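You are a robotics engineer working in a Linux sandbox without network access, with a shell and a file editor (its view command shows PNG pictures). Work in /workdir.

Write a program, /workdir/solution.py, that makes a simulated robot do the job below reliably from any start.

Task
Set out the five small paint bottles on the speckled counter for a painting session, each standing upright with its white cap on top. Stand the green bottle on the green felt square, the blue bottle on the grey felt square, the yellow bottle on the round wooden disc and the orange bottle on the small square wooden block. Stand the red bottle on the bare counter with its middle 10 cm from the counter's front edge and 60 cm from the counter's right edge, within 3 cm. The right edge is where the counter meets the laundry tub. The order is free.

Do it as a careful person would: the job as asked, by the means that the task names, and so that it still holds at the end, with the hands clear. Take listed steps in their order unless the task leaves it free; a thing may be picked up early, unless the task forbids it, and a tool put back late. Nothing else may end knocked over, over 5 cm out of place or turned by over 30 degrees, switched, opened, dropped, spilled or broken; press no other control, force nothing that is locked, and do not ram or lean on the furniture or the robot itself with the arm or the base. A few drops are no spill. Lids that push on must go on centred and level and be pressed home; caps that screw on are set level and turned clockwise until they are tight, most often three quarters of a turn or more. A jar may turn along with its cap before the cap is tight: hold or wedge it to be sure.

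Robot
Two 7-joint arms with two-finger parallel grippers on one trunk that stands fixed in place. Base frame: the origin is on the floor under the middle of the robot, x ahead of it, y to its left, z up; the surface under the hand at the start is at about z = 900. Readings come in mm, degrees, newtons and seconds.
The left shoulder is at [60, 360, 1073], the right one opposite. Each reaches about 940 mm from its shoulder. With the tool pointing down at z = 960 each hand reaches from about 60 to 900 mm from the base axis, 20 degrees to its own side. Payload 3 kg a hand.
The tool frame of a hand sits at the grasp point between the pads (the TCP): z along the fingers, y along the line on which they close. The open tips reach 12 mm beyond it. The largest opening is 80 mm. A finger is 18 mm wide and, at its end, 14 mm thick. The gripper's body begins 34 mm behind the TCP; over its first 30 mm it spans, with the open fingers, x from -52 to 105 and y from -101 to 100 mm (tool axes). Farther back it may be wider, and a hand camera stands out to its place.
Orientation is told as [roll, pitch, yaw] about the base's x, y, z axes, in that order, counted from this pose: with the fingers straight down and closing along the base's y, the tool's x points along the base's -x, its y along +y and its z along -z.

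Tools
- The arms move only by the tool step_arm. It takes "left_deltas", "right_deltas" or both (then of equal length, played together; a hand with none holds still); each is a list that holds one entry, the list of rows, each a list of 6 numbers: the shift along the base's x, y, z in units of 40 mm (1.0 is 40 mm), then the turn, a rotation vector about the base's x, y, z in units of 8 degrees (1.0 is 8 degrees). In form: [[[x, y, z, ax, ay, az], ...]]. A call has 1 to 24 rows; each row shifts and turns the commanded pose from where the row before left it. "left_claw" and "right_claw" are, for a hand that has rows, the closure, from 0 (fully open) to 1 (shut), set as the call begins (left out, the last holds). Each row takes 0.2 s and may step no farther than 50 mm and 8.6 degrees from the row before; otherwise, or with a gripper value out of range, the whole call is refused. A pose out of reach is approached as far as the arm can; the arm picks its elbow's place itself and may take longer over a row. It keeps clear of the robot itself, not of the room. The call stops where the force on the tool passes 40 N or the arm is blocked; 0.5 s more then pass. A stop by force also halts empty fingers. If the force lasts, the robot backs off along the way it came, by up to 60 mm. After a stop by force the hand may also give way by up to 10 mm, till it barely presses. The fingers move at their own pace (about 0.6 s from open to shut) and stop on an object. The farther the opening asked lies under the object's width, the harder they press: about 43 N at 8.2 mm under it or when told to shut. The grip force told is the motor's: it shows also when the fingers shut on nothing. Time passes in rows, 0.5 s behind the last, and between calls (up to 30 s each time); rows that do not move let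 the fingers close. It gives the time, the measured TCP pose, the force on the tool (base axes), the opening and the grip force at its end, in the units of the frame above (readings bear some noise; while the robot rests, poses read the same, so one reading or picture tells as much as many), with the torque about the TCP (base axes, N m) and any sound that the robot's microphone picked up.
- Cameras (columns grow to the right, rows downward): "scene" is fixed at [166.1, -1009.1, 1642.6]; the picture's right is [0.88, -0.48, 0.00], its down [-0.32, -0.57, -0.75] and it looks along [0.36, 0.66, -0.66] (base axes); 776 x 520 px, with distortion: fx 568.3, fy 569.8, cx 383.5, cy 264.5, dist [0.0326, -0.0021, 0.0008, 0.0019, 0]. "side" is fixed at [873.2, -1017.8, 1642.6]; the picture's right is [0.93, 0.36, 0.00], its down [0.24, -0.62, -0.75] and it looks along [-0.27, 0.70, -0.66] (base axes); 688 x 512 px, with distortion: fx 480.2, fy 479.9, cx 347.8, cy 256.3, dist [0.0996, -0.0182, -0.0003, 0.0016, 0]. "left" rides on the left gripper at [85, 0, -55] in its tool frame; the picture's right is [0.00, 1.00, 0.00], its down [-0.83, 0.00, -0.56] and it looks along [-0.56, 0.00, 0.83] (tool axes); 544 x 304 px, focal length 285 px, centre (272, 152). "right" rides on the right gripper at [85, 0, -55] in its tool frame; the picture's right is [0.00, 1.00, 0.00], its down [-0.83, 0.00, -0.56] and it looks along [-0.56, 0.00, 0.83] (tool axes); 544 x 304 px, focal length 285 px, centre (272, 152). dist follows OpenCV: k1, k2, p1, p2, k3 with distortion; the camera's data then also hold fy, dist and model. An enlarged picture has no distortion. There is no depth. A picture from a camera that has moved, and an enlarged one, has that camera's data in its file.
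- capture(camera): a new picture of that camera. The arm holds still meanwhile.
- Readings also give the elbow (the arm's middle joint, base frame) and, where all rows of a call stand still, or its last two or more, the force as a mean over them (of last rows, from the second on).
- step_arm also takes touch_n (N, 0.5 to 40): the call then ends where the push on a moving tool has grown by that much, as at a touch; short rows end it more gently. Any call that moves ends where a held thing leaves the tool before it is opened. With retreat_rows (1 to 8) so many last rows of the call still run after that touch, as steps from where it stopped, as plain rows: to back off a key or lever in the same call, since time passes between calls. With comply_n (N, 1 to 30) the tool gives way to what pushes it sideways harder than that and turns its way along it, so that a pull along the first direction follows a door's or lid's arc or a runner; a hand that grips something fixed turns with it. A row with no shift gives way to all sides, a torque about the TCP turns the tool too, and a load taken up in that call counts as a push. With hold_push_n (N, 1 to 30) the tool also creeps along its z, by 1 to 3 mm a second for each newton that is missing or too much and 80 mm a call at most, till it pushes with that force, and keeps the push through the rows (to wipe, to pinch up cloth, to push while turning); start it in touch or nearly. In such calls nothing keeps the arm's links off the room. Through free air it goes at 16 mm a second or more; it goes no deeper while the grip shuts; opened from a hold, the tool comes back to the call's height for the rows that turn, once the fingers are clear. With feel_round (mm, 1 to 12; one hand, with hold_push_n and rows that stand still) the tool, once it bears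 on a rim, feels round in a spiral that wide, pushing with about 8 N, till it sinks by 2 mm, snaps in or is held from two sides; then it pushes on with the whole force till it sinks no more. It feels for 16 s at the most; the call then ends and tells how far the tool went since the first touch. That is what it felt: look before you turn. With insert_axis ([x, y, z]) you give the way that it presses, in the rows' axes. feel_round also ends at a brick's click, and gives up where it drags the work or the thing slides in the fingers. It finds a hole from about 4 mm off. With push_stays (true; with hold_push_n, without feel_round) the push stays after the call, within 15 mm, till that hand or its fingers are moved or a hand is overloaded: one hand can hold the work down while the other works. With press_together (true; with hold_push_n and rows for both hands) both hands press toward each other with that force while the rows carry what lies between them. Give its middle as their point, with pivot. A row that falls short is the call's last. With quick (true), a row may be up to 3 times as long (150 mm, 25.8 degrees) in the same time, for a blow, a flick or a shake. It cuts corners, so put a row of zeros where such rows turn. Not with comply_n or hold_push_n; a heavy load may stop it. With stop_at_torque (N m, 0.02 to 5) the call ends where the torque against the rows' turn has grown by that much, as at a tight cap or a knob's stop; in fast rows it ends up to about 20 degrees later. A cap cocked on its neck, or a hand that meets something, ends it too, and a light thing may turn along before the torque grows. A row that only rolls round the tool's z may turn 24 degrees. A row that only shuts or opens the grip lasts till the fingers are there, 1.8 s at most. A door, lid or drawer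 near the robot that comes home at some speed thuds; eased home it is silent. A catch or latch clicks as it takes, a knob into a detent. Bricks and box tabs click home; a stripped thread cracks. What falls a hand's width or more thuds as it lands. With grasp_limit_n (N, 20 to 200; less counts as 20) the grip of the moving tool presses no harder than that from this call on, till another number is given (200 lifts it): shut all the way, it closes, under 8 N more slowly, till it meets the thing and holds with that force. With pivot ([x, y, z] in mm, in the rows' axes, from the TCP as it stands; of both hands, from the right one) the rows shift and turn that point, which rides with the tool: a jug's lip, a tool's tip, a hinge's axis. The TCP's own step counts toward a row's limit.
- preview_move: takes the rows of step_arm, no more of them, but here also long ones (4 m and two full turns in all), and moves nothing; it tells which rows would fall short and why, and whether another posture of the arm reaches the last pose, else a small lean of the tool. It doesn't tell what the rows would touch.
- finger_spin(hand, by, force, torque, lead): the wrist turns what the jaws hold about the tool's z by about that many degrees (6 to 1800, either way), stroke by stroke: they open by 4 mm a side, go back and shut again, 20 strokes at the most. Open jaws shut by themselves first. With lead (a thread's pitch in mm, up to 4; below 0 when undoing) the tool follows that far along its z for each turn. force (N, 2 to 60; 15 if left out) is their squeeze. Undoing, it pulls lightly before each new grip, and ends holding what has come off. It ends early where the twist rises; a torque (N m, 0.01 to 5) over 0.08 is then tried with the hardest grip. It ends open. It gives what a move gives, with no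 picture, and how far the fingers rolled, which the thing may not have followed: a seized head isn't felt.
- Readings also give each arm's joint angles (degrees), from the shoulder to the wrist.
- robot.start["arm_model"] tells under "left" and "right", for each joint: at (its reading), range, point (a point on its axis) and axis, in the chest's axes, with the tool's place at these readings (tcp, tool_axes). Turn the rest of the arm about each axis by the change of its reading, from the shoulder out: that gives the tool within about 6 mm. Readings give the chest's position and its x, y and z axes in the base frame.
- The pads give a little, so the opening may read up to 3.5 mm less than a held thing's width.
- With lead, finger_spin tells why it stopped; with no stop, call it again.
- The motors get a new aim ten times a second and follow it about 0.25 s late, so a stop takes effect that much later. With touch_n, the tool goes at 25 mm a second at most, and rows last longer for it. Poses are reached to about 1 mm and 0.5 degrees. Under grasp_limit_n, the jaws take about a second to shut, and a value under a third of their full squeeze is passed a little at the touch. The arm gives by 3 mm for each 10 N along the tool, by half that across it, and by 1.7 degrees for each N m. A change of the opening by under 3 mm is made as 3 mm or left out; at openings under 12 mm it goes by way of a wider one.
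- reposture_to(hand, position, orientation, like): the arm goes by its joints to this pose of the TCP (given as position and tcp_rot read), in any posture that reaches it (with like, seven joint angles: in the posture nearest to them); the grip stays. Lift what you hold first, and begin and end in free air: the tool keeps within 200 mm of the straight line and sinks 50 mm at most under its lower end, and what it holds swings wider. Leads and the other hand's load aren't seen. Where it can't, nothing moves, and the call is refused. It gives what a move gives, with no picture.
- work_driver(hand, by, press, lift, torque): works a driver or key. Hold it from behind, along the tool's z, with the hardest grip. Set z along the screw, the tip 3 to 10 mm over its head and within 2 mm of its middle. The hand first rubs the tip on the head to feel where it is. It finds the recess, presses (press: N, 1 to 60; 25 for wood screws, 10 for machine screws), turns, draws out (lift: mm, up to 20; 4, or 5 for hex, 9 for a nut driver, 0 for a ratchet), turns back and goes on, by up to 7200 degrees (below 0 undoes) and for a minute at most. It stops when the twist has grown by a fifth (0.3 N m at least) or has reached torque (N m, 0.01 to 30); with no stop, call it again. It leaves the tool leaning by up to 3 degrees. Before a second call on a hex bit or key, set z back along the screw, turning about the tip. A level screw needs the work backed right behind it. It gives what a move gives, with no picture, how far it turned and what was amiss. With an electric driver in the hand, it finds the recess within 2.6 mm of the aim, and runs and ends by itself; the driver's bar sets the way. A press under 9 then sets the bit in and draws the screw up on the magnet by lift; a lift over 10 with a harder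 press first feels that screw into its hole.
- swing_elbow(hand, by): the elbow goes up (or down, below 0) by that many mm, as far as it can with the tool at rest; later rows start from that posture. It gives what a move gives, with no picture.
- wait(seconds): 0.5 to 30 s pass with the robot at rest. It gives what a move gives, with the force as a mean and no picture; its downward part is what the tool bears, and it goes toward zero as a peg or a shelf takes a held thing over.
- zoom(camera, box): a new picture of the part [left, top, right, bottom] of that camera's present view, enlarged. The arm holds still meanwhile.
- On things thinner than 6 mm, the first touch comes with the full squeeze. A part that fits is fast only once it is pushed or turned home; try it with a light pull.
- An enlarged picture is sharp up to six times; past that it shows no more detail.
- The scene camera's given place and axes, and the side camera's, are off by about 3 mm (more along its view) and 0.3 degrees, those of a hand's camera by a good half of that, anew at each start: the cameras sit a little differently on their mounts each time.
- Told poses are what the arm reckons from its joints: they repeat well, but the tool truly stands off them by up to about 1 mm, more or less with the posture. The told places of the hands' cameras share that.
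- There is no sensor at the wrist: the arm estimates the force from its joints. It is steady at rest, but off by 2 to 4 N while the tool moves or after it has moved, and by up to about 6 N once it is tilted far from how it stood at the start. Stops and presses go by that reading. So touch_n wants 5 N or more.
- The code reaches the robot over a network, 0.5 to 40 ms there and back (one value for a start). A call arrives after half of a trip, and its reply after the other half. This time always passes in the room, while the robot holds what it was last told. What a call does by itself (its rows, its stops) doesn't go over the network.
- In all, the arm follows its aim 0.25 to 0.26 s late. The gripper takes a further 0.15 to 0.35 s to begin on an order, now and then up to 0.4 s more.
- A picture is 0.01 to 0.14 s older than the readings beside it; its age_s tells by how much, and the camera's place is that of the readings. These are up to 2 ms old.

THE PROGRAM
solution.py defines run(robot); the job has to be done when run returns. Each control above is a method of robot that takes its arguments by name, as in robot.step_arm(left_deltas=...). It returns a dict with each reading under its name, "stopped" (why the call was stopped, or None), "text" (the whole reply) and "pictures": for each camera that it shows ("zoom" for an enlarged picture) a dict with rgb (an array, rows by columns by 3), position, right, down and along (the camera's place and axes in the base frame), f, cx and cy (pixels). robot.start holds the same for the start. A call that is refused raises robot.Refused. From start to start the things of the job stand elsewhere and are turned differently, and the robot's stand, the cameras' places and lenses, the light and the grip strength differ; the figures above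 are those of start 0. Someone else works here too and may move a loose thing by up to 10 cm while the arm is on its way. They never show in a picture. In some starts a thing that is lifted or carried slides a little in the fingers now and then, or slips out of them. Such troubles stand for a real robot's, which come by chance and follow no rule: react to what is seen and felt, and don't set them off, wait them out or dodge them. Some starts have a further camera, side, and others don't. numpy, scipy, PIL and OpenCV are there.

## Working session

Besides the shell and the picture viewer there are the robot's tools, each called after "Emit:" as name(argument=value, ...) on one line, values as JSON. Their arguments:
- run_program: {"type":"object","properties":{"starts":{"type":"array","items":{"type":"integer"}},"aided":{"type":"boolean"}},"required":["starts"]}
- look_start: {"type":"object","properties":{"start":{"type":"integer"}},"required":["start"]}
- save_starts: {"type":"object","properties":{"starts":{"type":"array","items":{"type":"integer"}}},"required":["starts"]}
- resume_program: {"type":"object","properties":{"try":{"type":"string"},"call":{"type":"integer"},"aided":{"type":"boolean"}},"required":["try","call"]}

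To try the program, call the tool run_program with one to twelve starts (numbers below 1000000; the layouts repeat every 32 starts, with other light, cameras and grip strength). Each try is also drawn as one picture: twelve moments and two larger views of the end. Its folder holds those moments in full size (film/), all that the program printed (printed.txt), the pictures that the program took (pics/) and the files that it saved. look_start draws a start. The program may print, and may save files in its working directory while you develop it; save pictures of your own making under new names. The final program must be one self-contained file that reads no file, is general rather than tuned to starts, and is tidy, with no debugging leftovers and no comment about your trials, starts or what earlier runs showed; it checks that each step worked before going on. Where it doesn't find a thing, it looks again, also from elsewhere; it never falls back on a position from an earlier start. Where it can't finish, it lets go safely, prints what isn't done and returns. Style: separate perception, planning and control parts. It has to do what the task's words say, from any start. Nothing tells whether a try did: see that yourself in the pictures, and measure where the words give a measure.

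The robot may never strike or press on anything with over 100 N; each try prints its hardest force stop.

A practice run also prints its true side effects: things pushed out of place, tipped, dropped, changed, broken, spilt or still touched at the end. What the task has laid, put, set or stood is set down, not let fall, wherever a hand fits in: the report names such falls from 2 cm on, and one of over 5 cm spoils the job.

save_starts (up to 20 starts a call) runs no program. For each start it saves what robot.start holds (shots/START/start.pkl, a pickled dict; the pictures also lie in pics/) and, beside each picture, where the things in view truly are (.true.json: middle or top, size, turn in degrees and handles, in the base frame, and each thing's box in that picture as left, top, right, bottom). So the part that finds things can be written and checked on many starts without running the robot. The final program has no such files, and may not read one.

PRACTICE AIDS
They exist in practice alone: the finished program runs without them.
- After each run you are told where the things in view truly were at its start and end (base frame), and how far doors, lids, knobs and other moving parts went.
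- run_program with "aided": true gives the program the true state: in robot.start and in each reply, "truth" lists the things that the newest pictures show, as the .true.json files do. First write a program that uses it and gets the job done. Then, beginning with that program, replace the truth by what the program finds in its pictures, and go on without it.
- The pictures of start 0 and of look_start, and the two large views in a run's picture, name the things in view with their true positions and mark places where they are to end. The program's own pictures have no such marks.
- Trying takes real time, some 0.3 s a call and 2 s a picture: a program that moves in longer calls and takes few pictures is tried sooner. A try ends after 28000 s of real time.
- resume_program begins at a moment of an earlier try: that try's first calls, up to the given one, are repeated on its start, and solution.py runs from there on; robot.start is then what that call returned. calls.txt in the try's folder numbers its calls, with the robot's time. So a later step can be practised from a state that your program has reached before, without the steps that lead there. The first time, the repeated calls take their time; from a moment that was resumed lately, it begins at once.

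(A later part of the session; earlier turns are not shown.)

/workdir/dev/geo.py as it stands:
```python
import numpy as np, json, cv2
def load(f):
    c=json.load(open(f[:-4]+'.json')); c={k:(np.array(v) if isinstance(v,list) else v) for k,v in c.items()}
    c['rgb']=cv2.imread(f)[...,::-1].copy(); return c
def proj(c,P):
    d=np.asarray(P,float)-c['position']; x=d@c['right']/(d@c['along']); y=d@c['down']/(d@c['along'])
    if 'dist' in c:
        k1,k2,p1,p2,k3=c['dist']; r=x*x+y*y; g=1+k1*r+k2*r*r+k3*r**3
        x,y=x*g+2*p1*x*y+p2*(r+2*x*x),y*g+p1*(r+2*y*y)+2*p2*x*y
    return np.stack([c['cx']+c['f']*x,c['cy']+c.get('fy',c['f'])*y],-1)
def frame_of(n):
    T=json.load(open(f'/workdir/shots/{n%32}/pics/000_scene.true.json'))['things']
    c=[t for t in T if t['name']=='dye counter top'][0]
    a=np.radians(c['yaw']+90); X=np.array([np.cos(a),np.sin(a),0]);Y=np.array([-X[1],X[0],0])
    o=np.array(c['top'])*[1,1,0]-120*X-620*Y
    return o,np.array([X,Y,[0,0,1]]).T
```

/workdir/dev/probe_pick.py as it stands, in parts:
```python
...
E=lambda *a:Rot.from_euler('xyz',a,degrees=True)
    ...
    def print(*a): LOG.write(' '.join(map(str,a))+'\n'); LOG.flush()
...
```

View /workdir/dev/s1.png

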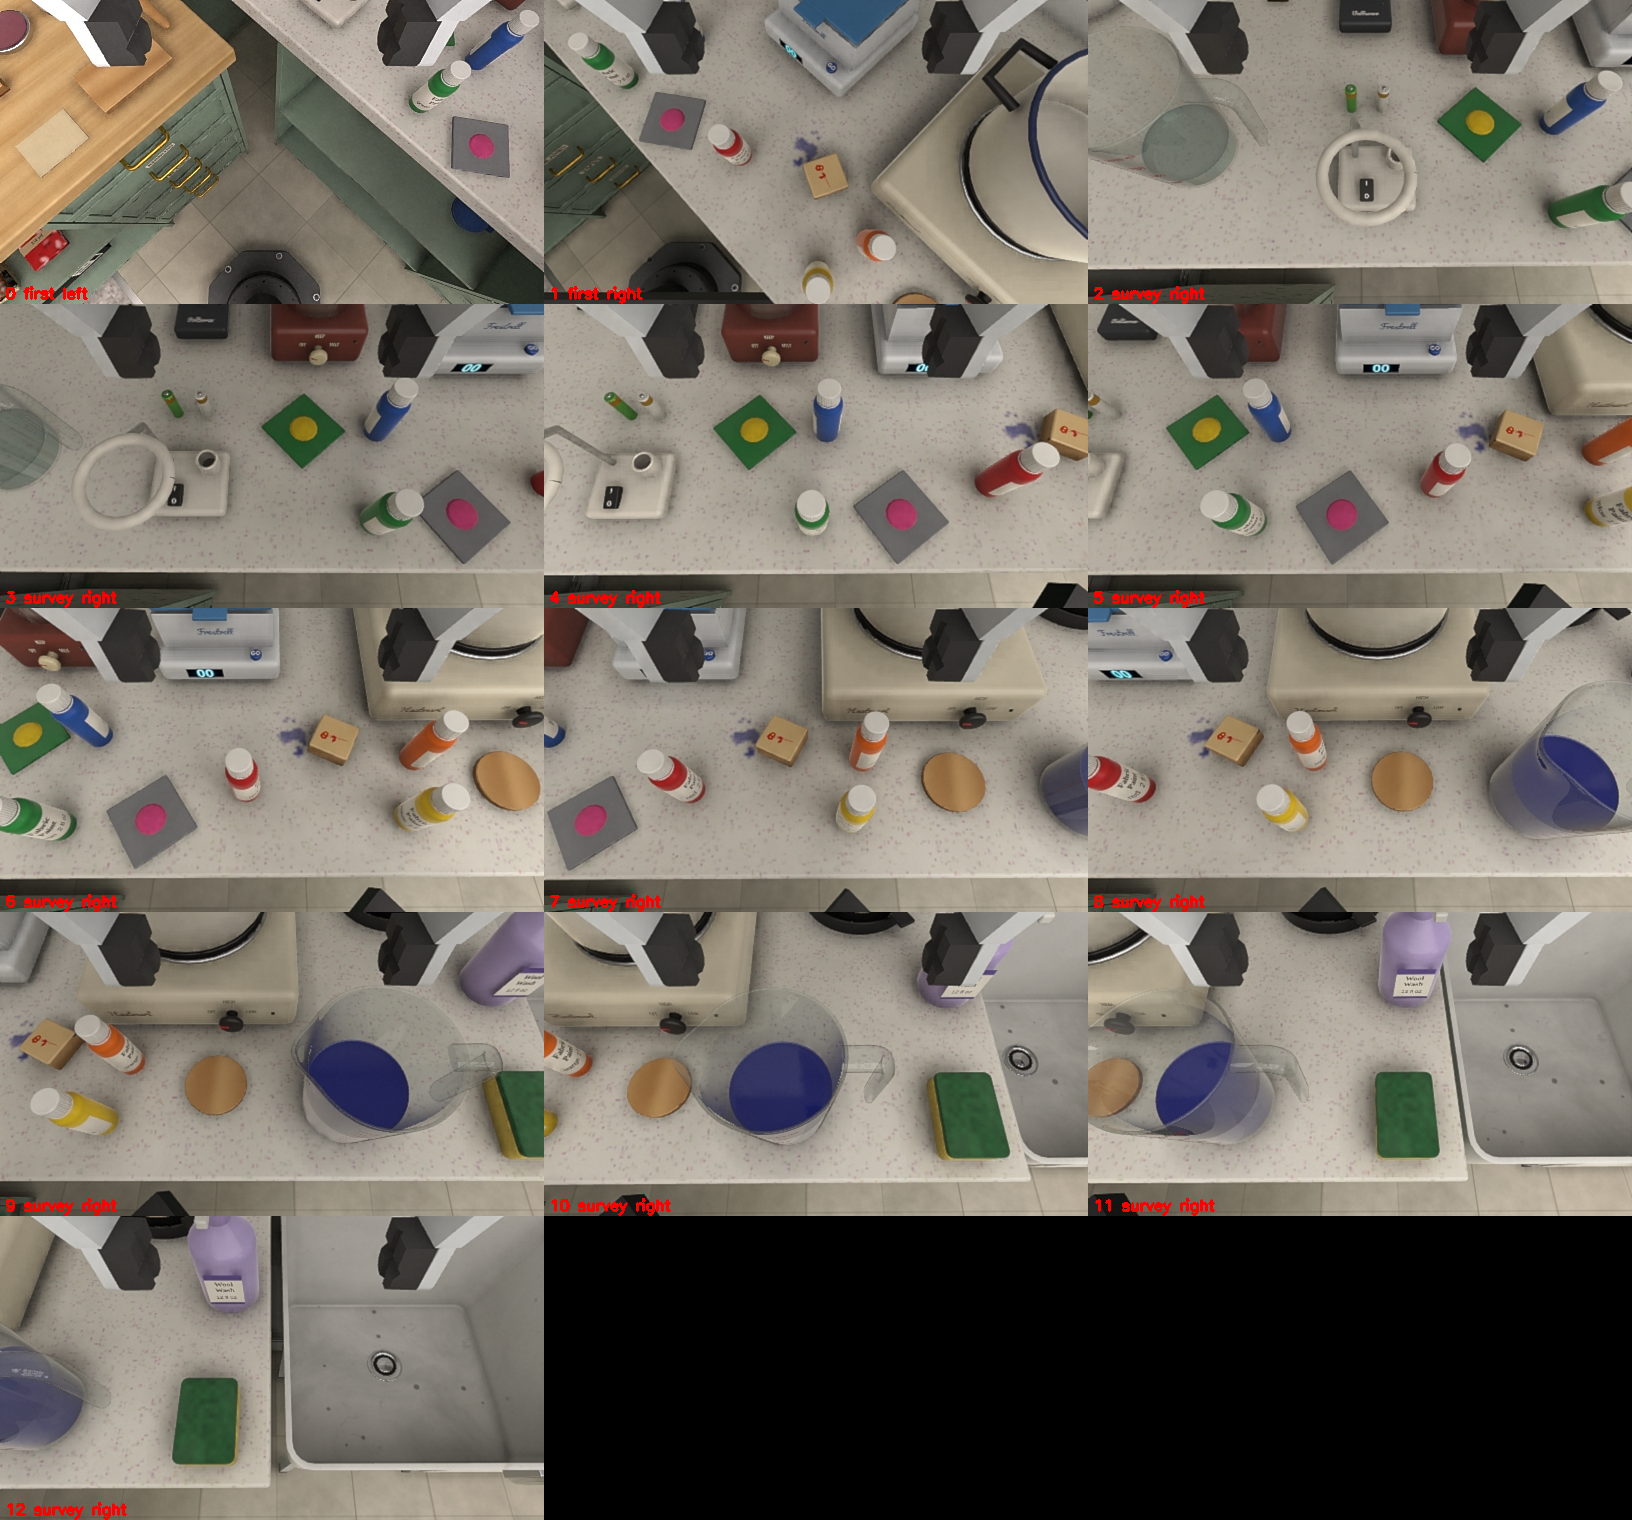

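View /workdir/dev/s2.png

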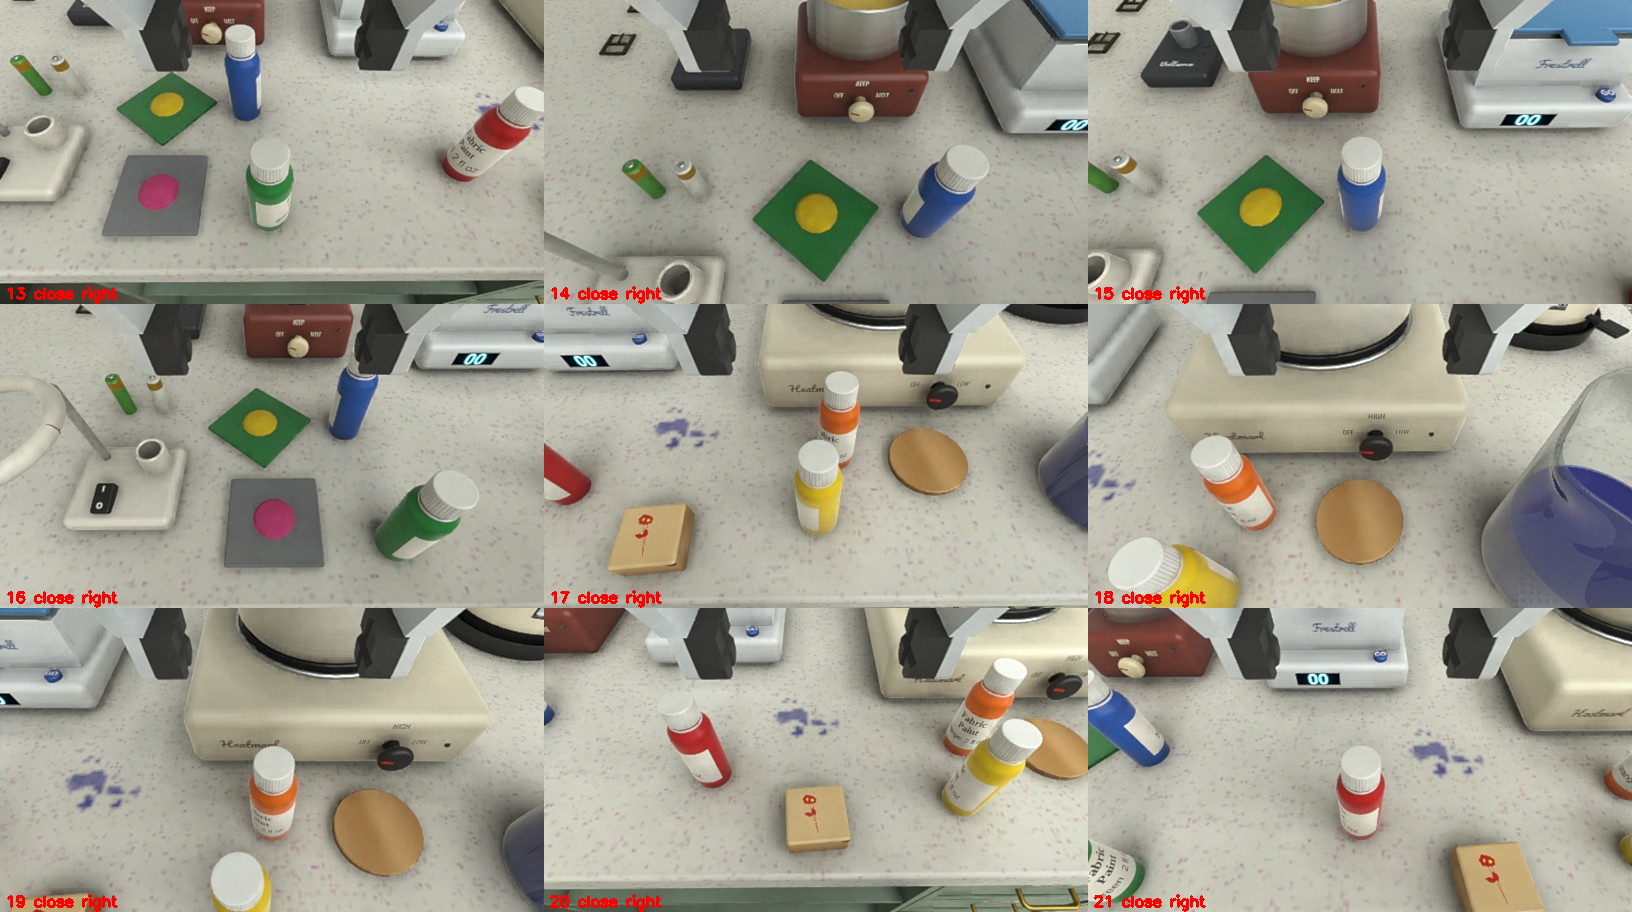

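```bash
cd /workdir; cat > dev/colstat.py <<'E'
import sys,pickle,cv2,numpy as np,glob
sys.path.insert(0,'/workdir/dev')
from geo import proj
names=['green','gf','blue','yf','yellow','disc','orange','block','red']
def things(T):
    L=[t for t in T if t['name'] in('paint bottle','felt patch','printing block','wooden blank')]
    assert len(L)==9,len(L); return dict(zip(names,L))
if __name__=='__main__':
  S={}
  for f in sorted(glob.glob('/workdir/runs/007*/data.pkl')):
    d=pickle.load(open(f,'rb')); th=things(d['truth'])
    for s in d['shots']:
        if s['tag']=='first': continue
        c={k:(np.array(v,float) if k in('position','right','down','along') else v) for k,v in s['pic'].items()}
        im=cv2.GaussianBlur(c['rgb'].astype(np.float32),(0,0),.7)
        mx=im.max(2); sat=1-im.min(2)/np.maximum(mx,1)
        m=(sat<.25)&(mx>np.percentile(mx,45)); w=np.median(im[m],axis=0)
        S.setdefault('white',[]).append(w)
        n=im/w; hsv=cv2.cvtColor(n.astype(np.float32),cv2.COLOR_RGB2HSV)
        def add(k,P):
            p=proj(c,P).round().astype(int).reshape(-1,2); ok=(p[:,0]>2)&(p[:,0]<541)&(p[:,1]>2)&(p[:,1]<222)
            for x,y in p[ok]: S.setdefault(k,[]).append(hsv[y,x])
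        for k,t in th.items():
            ce=np.array(t['centre'],float)
            if t['name']=='paint bottle':
                a0=np.arctan2(*(c['position']-ce)[1::-1]); a=a0+np.radians([-50,-25,0,25,50])
                for z,tag in((66,''),(6,'_foot')): add(k+tag,np.c_[ce[0]+16.5*np.cos(a),ce[1]+16.5*np.sin(a),np.full(5,900+z)])
                add('cap',[ce[0],ce[1],998]); add('capside',np.c_[ce[0]+11.7*np.cos(a),ce[1]+11.7*np.sin(a),np.full(5,990)])
            else:
                r={'gf':30,'yf':30,'disc':25,'block':20}[k]; z={'gf':906,'yf':906,'disc':908,'block':924}[k]; a=np.arange(8)*np.pi/4
                add(k,np.c_[ce[0]+r*np.cos(a),ce[1]+r*np.sin(a),np.full(8,z)])
                if k in('gf','yf'): add(k+'_dot',[ce[0],ce[1],z])
        A=np.radians(d['A']); X=np.array([np.cos(A),np.sin(A)]);Y=np.array([-X[1],X[0]])
        add('jug',np.r_[d['o']+90*X+260*Y,960]); add('wax',np.r_[d['o']+292*X+1060*Y,945]); add('hot',np.r_[d['o']+215*X+450*Y,980]); add('sponge',np.r_[d['o']+70*X+70*Y,928])
        for v in range(50,1200,100): add('counter',np.r_[d['o']+10*X+v*Y,900])
  np.set_printoptions(precision=2,suppress=True,linewidth=200)
  for k,v in S.items():
    v=np.array(v)
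    if k.startswith('red') or k in('wax','yf_dot'): v[:,0]=(v[:,0]+180)%360-180
    q=[2,10,50,90,98]; print('%-12s'%k,len(v),'H',np.percentile(v[:,0],q).round(),'S',np.percentile(v[:,1],q),'V',np.percentile(v[:,2],q))
E
python dev/colstat.py
```

```text
white        200 H [154. 162. 182. 206. 220.] S [147.15 155.02 175.59 198.99 220.01] V [135.49 143.39 162.69 191.01 207.85]
green        369 H [110. 124. 130. 133. 134.] S [0.07 0.22 0.47 0.58 0.62] V [0.43 0.48 0.62 0.76 0.86]
green_foot   407 H [ 73. 102. 123. 131. 142.] S [0.02 0.03 0.18 0.4  0.51] V [0.34 0.42 0.59 0.87 1.13]
gf           713 H [130. 131. 133. 134. 135.] S [0.39 0.44 0.52 0.57 0.59] V [0.48 0.51 0.55 0.62 0.71]
gf_dot       90 H [49. 49. 50. 50. 51.] S [0.75 0.77 0.79 0.81 0.81] V [0.85 0.88 0.96 1.06 1.09]
blue         445 H [220. 221. 222. 225. 226.] S [0.28 0.47 0.66 0.71 0.73] V [0.53 0.58 0.76 0.88 0.94]
blue_foot    571 H [220. 223. 225. 229. 236.] S [0.03 0.1  0.39 0.63 0.67] V [0.39 0.45 0.57 0.74 0.92]
capside      1603 H [ 13.  32. 216. 254. 337.] S [0.   0.01 0.02 0.05 0.09] V [0.72 0.78 1.02 1.17 1.24]
yf           573 H [210. 216. 222. 228. 232.] S [0.05 0.07 0.08 0.09 0.1 ] V [0.53 0.57 0.62 0.7  0.79]
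yf_dot       69 H [-28. -28. -27. -26. -25.] S [0.62 0.63 0.64 0.65 0.66] V [0.82 0.87 0.94 1.02 1.08]
counter      685 H [  8.  41. 181. 316. 355.] S [0.   0.   0.01 0.03 0.08] V [0.84 0.95 1.07 1.17 1.22]
cap          282 H [201. 208. 217. 225. 233.] S [0.01 0.02 0.03 0.04 0.05] V [1.04 1.08 1.16 1.27 1.33]
block        802 H [28. 36. 37. 38. 39.] S [0.23 0.32 0.34 0.36 0.38] V [0.89 0.93 1.01 1.13 1.19]
red_foot     509 H [-3. -1.  1.  5. 13.] S [0.06 0.12 0.41 0.66 0.71] V [0.43 0.49 0.65 0.85 0.98]
red          398 H [-2. -1. -0.  1.  3.] S [0.23 0.44 0.66 0.74 0.77] V [0.62 0.66 0.83 0.95 1.  ]
yellow_foot  424 H [32. 41. 45. 48. 49.] S [0.03 0.09 0.34 0.68 0.73] V [0.52 0.59 0.82 1.01 1.1 ]
orange       435 H [16. 18. 20. 22. 23.] S [0.36 0.55 0.74 0.82 0.84] V [0.75 0.79 0.97 1.1  1.16]
orange_foot  510 H [  9.  13.  17.  20. 220.] S [0.03 0.15 0.46 0.71 0.76] V [0.49 0.56 0.77 0.92 1.09]
yellow       312 H [43. 45. 48. 50. 51.] S [0.21 0.37 0.66 0.78 0.82] V [0.77 0.82 1.02 1.15 1.19]
disc         656 H [30. 31. 32. 34. 34.] S [0.29 0.41 0.46 0.5  0.52] V [0.78 0.83 0.9  0.98 1.04]
jug          60 H [234. 235. 236. 237. 238.] S [0.26 0.27 0.42 0.64 0.66] V [0.6  0.62 0.65 0.72 0.79]
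sponge       40 H [134. 135. 136. 138. 140.] S [0.4  0.42 0.46 0.47 0.49] V [0.51 0.52 0.54 0.57 0.6 ]
wax          17 H [ 6.  7.  8.  9. 10.] S [0.51 0.52 0.53 0.55 0.56] V [0.46 0.49 0.52 0.58 0.58]
hot          10 H [45. 46. 47. 50. 50.] S [0.08 0.08 0.09 0.09 0.1 ] V [0.84 0.86 0.92 0.97 1.05]
```

```bash
cd /workdir; cat > dev/sweep.py <<'E'
import sys,pickle,cv2,numpy as np,time
sys.path.insert(0,'/workdir/dev')
from geo import proj
d=pickle.load(open(f'/workdir/runs/{sys.argv[1]}/data.pkl','rb'))
A=np.radians(d['A']); X=np.array([np.cos(A),np.sin(A),0]);Y=np.array([-X[1],X[0],0]); o=np.r_[d['o'],0]
V=[]
for s in d['shots']:
    if s['tag']!='survey': continue
    c={k:(np.array(v,float) if k in('position','right','down','along') else v) for k,v in s['pic'].items()}
    g=np.log(c['rgb'].astype(np.float32).mean(2)+10); c['hp']=cv2.GaussianBlur(g,(0,0),.8)-cv2.GaussianBlur(g,(0,0),4)
    ok=np.ones(g.shape,np.float32); ok[226:,60:170]=0; ok[226:,375:485]=0; ok[270:,20:170]=0; ok[270:,375:525]=0; c['ok']=ok
    V.append(c)
res=2
vs=np.arange(1350,-60,-res); us=np.arange(400,-40,-res)
G=o+us[:,None,None]*X+vs[None,:,None]*Y
def warp(c,z,key):
    p=proj(c,G+[0,0,z]).astype(np.float32); return cv2.remap(c[key],p[...,0],p[...,1],cv2.INTER_LINEAR)
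def box(a): return cv2.GaussianBlur(a,(0,0),2.5)
t=time.time()
zs=np.arange(896,1120,3.); vol=[]
for z in zs:
    W=[warp(c,z,'hp') for c in V]; M=[warp(c,z,'ok')>.99 for c in V]; E=[box(w*w) for w in W]
    N=[np.where(M[i]&M[i+1],box(W[i]*W[i+1])/np.sqrt((E[i]+2e-5)*(E[i+1]+2e-5)),0) for i in range(len(V)-1)]
    N=np.sort(np.array(N),0); vol.append(np.stack([N[-1],N[-2]]))
vol=np.array(vol); print(time.time()-t)
floor=vol[:4,0].max(0)
two=vol[:,1]
hi=np.where(two>.75,zs[:,None,None],880).max(0)
best=zs[two.argmax(0)]; best[two.max(0)<.6]=880
cm=lambda a,lo,hi:cv2.applyColorMap(np.uint8(np.clip((a-lo)/(hi-lo),0,1)*255),cv2.COLORMAP_TURBO)
out=np.vstack([cv2.cvtColor(np.uint8(np.clip(floor,0,1)*255),cv2.COLOR_GRAY2BGR),cm(hi,880,1120),cm(best,880,1120)])
cv2.imwrite('/workdir/dev/s.png',cv2.resize(out,None,fx=2,fy=2,interpolation=cv2.INTER_NEAREST))
E
python dev/sweep.py 007_start33
```

```text
8.408290147781372
```

View /workdir/dev/s.png

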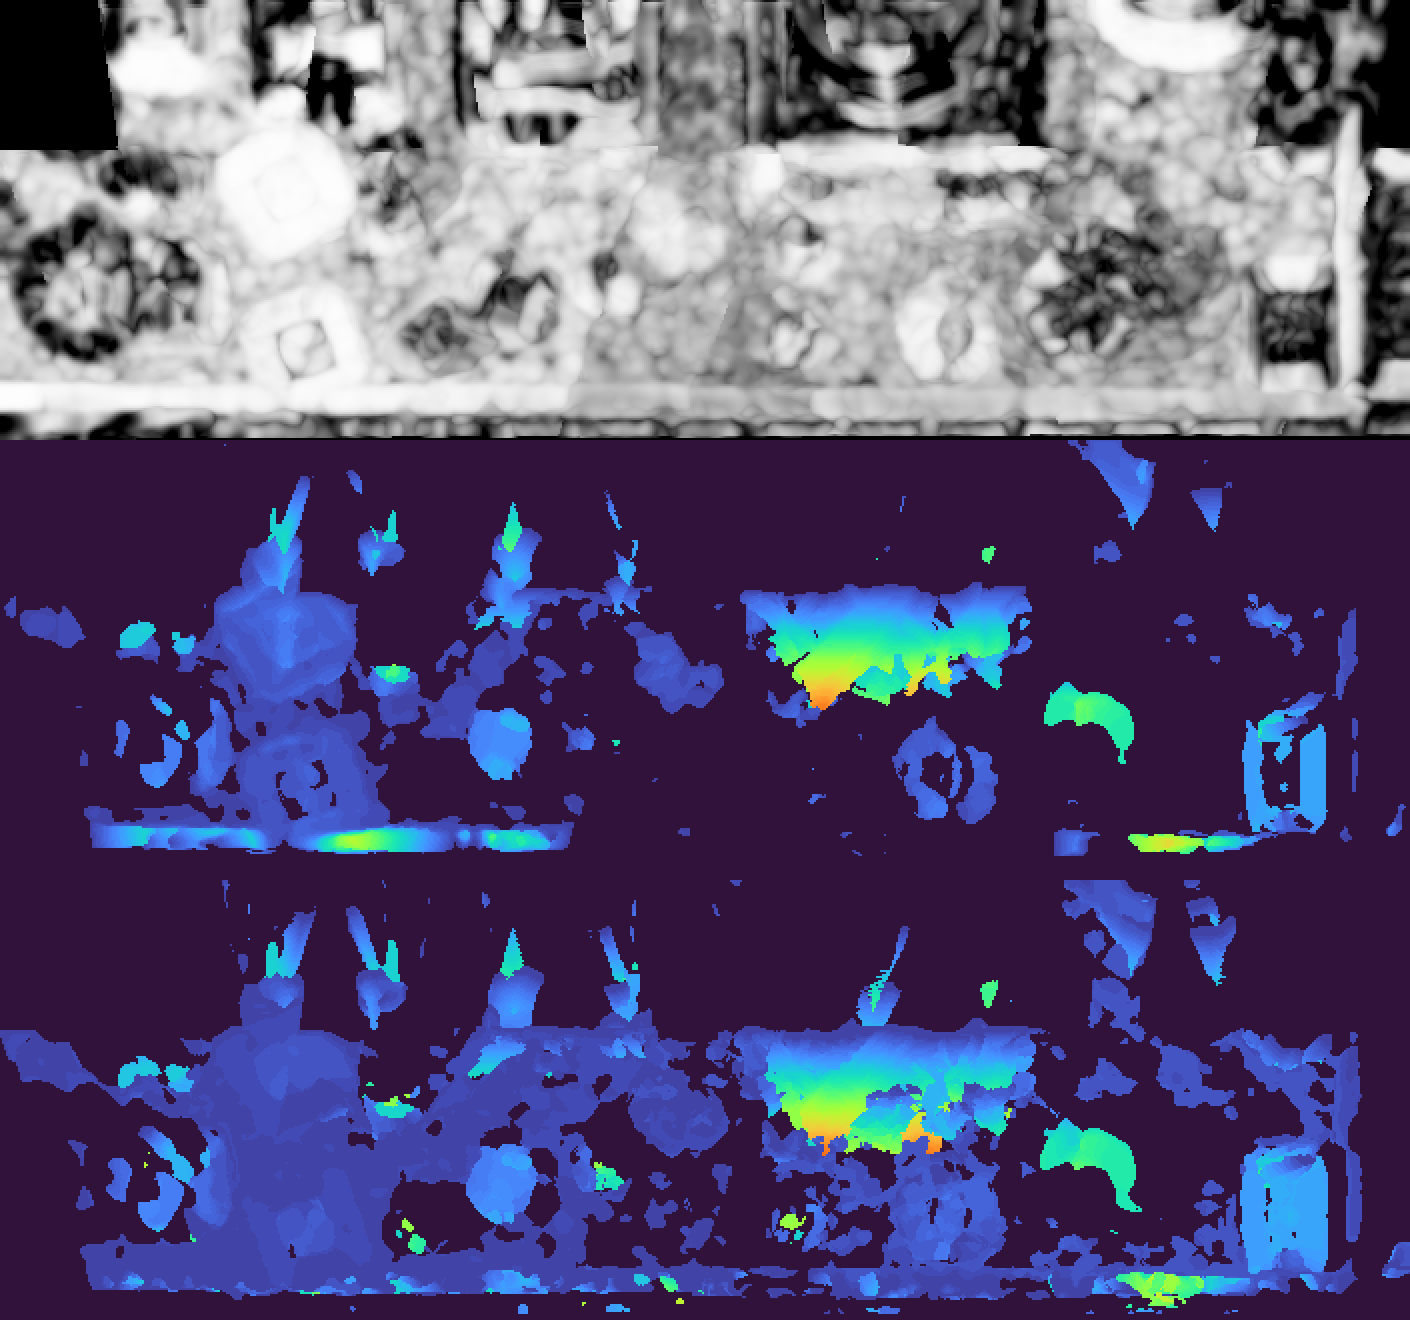

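```bash
cd /workdir; cat > dev/floor.py <<'E'
import sys,pickle,cv2,numpy as np,time
sys.path.insert(0,'/workdir/dev')
from geo import proj
def go(run):
    d=pickle.load(open(f'/workdir/runs/{run}/data.pkl','rb'))
    A=np.radians(d['A']); X=np.array([np.cos(A),np.sin(A),0]);Y=np.array([-X[1],X[0],0]); o=np.r_[d['o'],0]
    V=[]
    for s in d['shots']:
        if s['tag']!='survey': continue
        c={k:(np.array(v,float) if k in('position','right','down','along') else v) for k,v in s['pic'].items()}
        im=c['rgb'].astype(np.float32)
        med=cv2.medianBlur(c['rgb'],7).astype(np.float32)
        mx=med.max(2); sat=1-med.min(2)/np.maximum(mx,1)
        m=(sat<.25)&(mx>np.percentile(mx,45)); w=np.median(med[m],axis=0)
        n=med/w; val=n.max(2); sat=1-n.min(2)/np.maximum(val,1e-3)
        g=np.log(im[...,1]+10); gm=np.log(med[...,1]+10)
        edge=cv2.morphologyEx(gm,cv2.MORPH_GRADIENT,np.ones((3,3)))
        c['hp']=np.clip(cv2.GaussianBlur(g,(0,0),.8)-gm,-.08,.03)
        ok=((sat<.12)&(val>.6)&(edge<.07)).astype(np.float32); ok[226:,60:170]=0; ok[226:,375:485]=0; ok[270:,20:170]=0; ok[270:,375:525]=0; c['ok']=ok
        V.append(c)
    res=2
    vs=np.arange(1350,-60,-res); us=np.arange(400,-40,-res)
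    G=o+us[:,None,None]*X+vs[None,:,None]*Y
    def warp(c,z,a):
        p=proj(c,G+[0,0,z]).astype(np.float32); return cv2.remap(a,p[...,0],p[...,1],cv2.INTER_LINEAR)
    box=lambda a:cv2.GaussianBlur(a,(0,0),4)
    W=[warp(c,900,c['hp']) for c in V]; M=[(warp(c,900,c['ok'])>.9).astype(np.float32) for c in V]
    N=[]
    for i in range(len(V)):
      for j in range(i+1,min(len(V),i+3)):
        m=M[i]*M[j]; s=box(m)+1e-6; a=W[i]-box(W[i]*m)/s; best=0
        for dx,dy in[(0,0),(1,0),(-1,0),(0,1),(0,-1)]:
            b=np.roll(W[j],(dy,dx),(0,1)); b=b-box(b*m)/s
            best=np.maximum(best,box(a*b*m)/np.sqrt((box(a*a*m)+2e-5)*(box(b*b*m)+2e-5)))
        N.append(best*m*(s>.3))
    N=np.max(N,0)
    free=N>.5
    free=cv2.morphologyEx(free.astype(np.uint8),cv2.MORPH_OPEN,np.ones((3,3)))
    free=cv2.morphologyEx(free,cv2.MORPH_CLOSE,np.ones((5,5)))
    H=np.full(free.shape,900.); alive=free==0
    for z in range(905,1160,5):
        for c,m in zip(V,M):
            k=(c['position'][2]-900)/(c['position'][2]-z); cu=(400-(c['position']-o)@X)/res; cv=(1350-(c['position']-o)@Y)/res
            alive&=cv2.warpAffine(m*free,np.array([[k,0,cv*(1-k)],[0,k,cu*(1-k)]]),free.shape[::-1],flags=cv2.WARP_INVERSE_MAP|cv2.INTER_LINEAR)<.9
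        H[alive]=z
    cm=lambda a,lo,hi:cv2.applyColorMap(np.uint8(np.clip((a-lo)/(hi-lo),0,1)*255),cv2.COLORMAP_TURBO)
    return np.hstack([cv2.cvtColor(np.uint8(np.clip(N,0,1)*255),cv2.COLOR_GRAY2BGR),cm(H,900,1160)])
cv2.imwrite('/workdir/dev/s.png',np.vstack([go('007_start'+r) for r in sys.argv[1:]]))
E
time python dev/floor.py 33 34 36 38 43
```

```text
real	0m6.728s
user	0m7.626s
sys	0m0.542s
```

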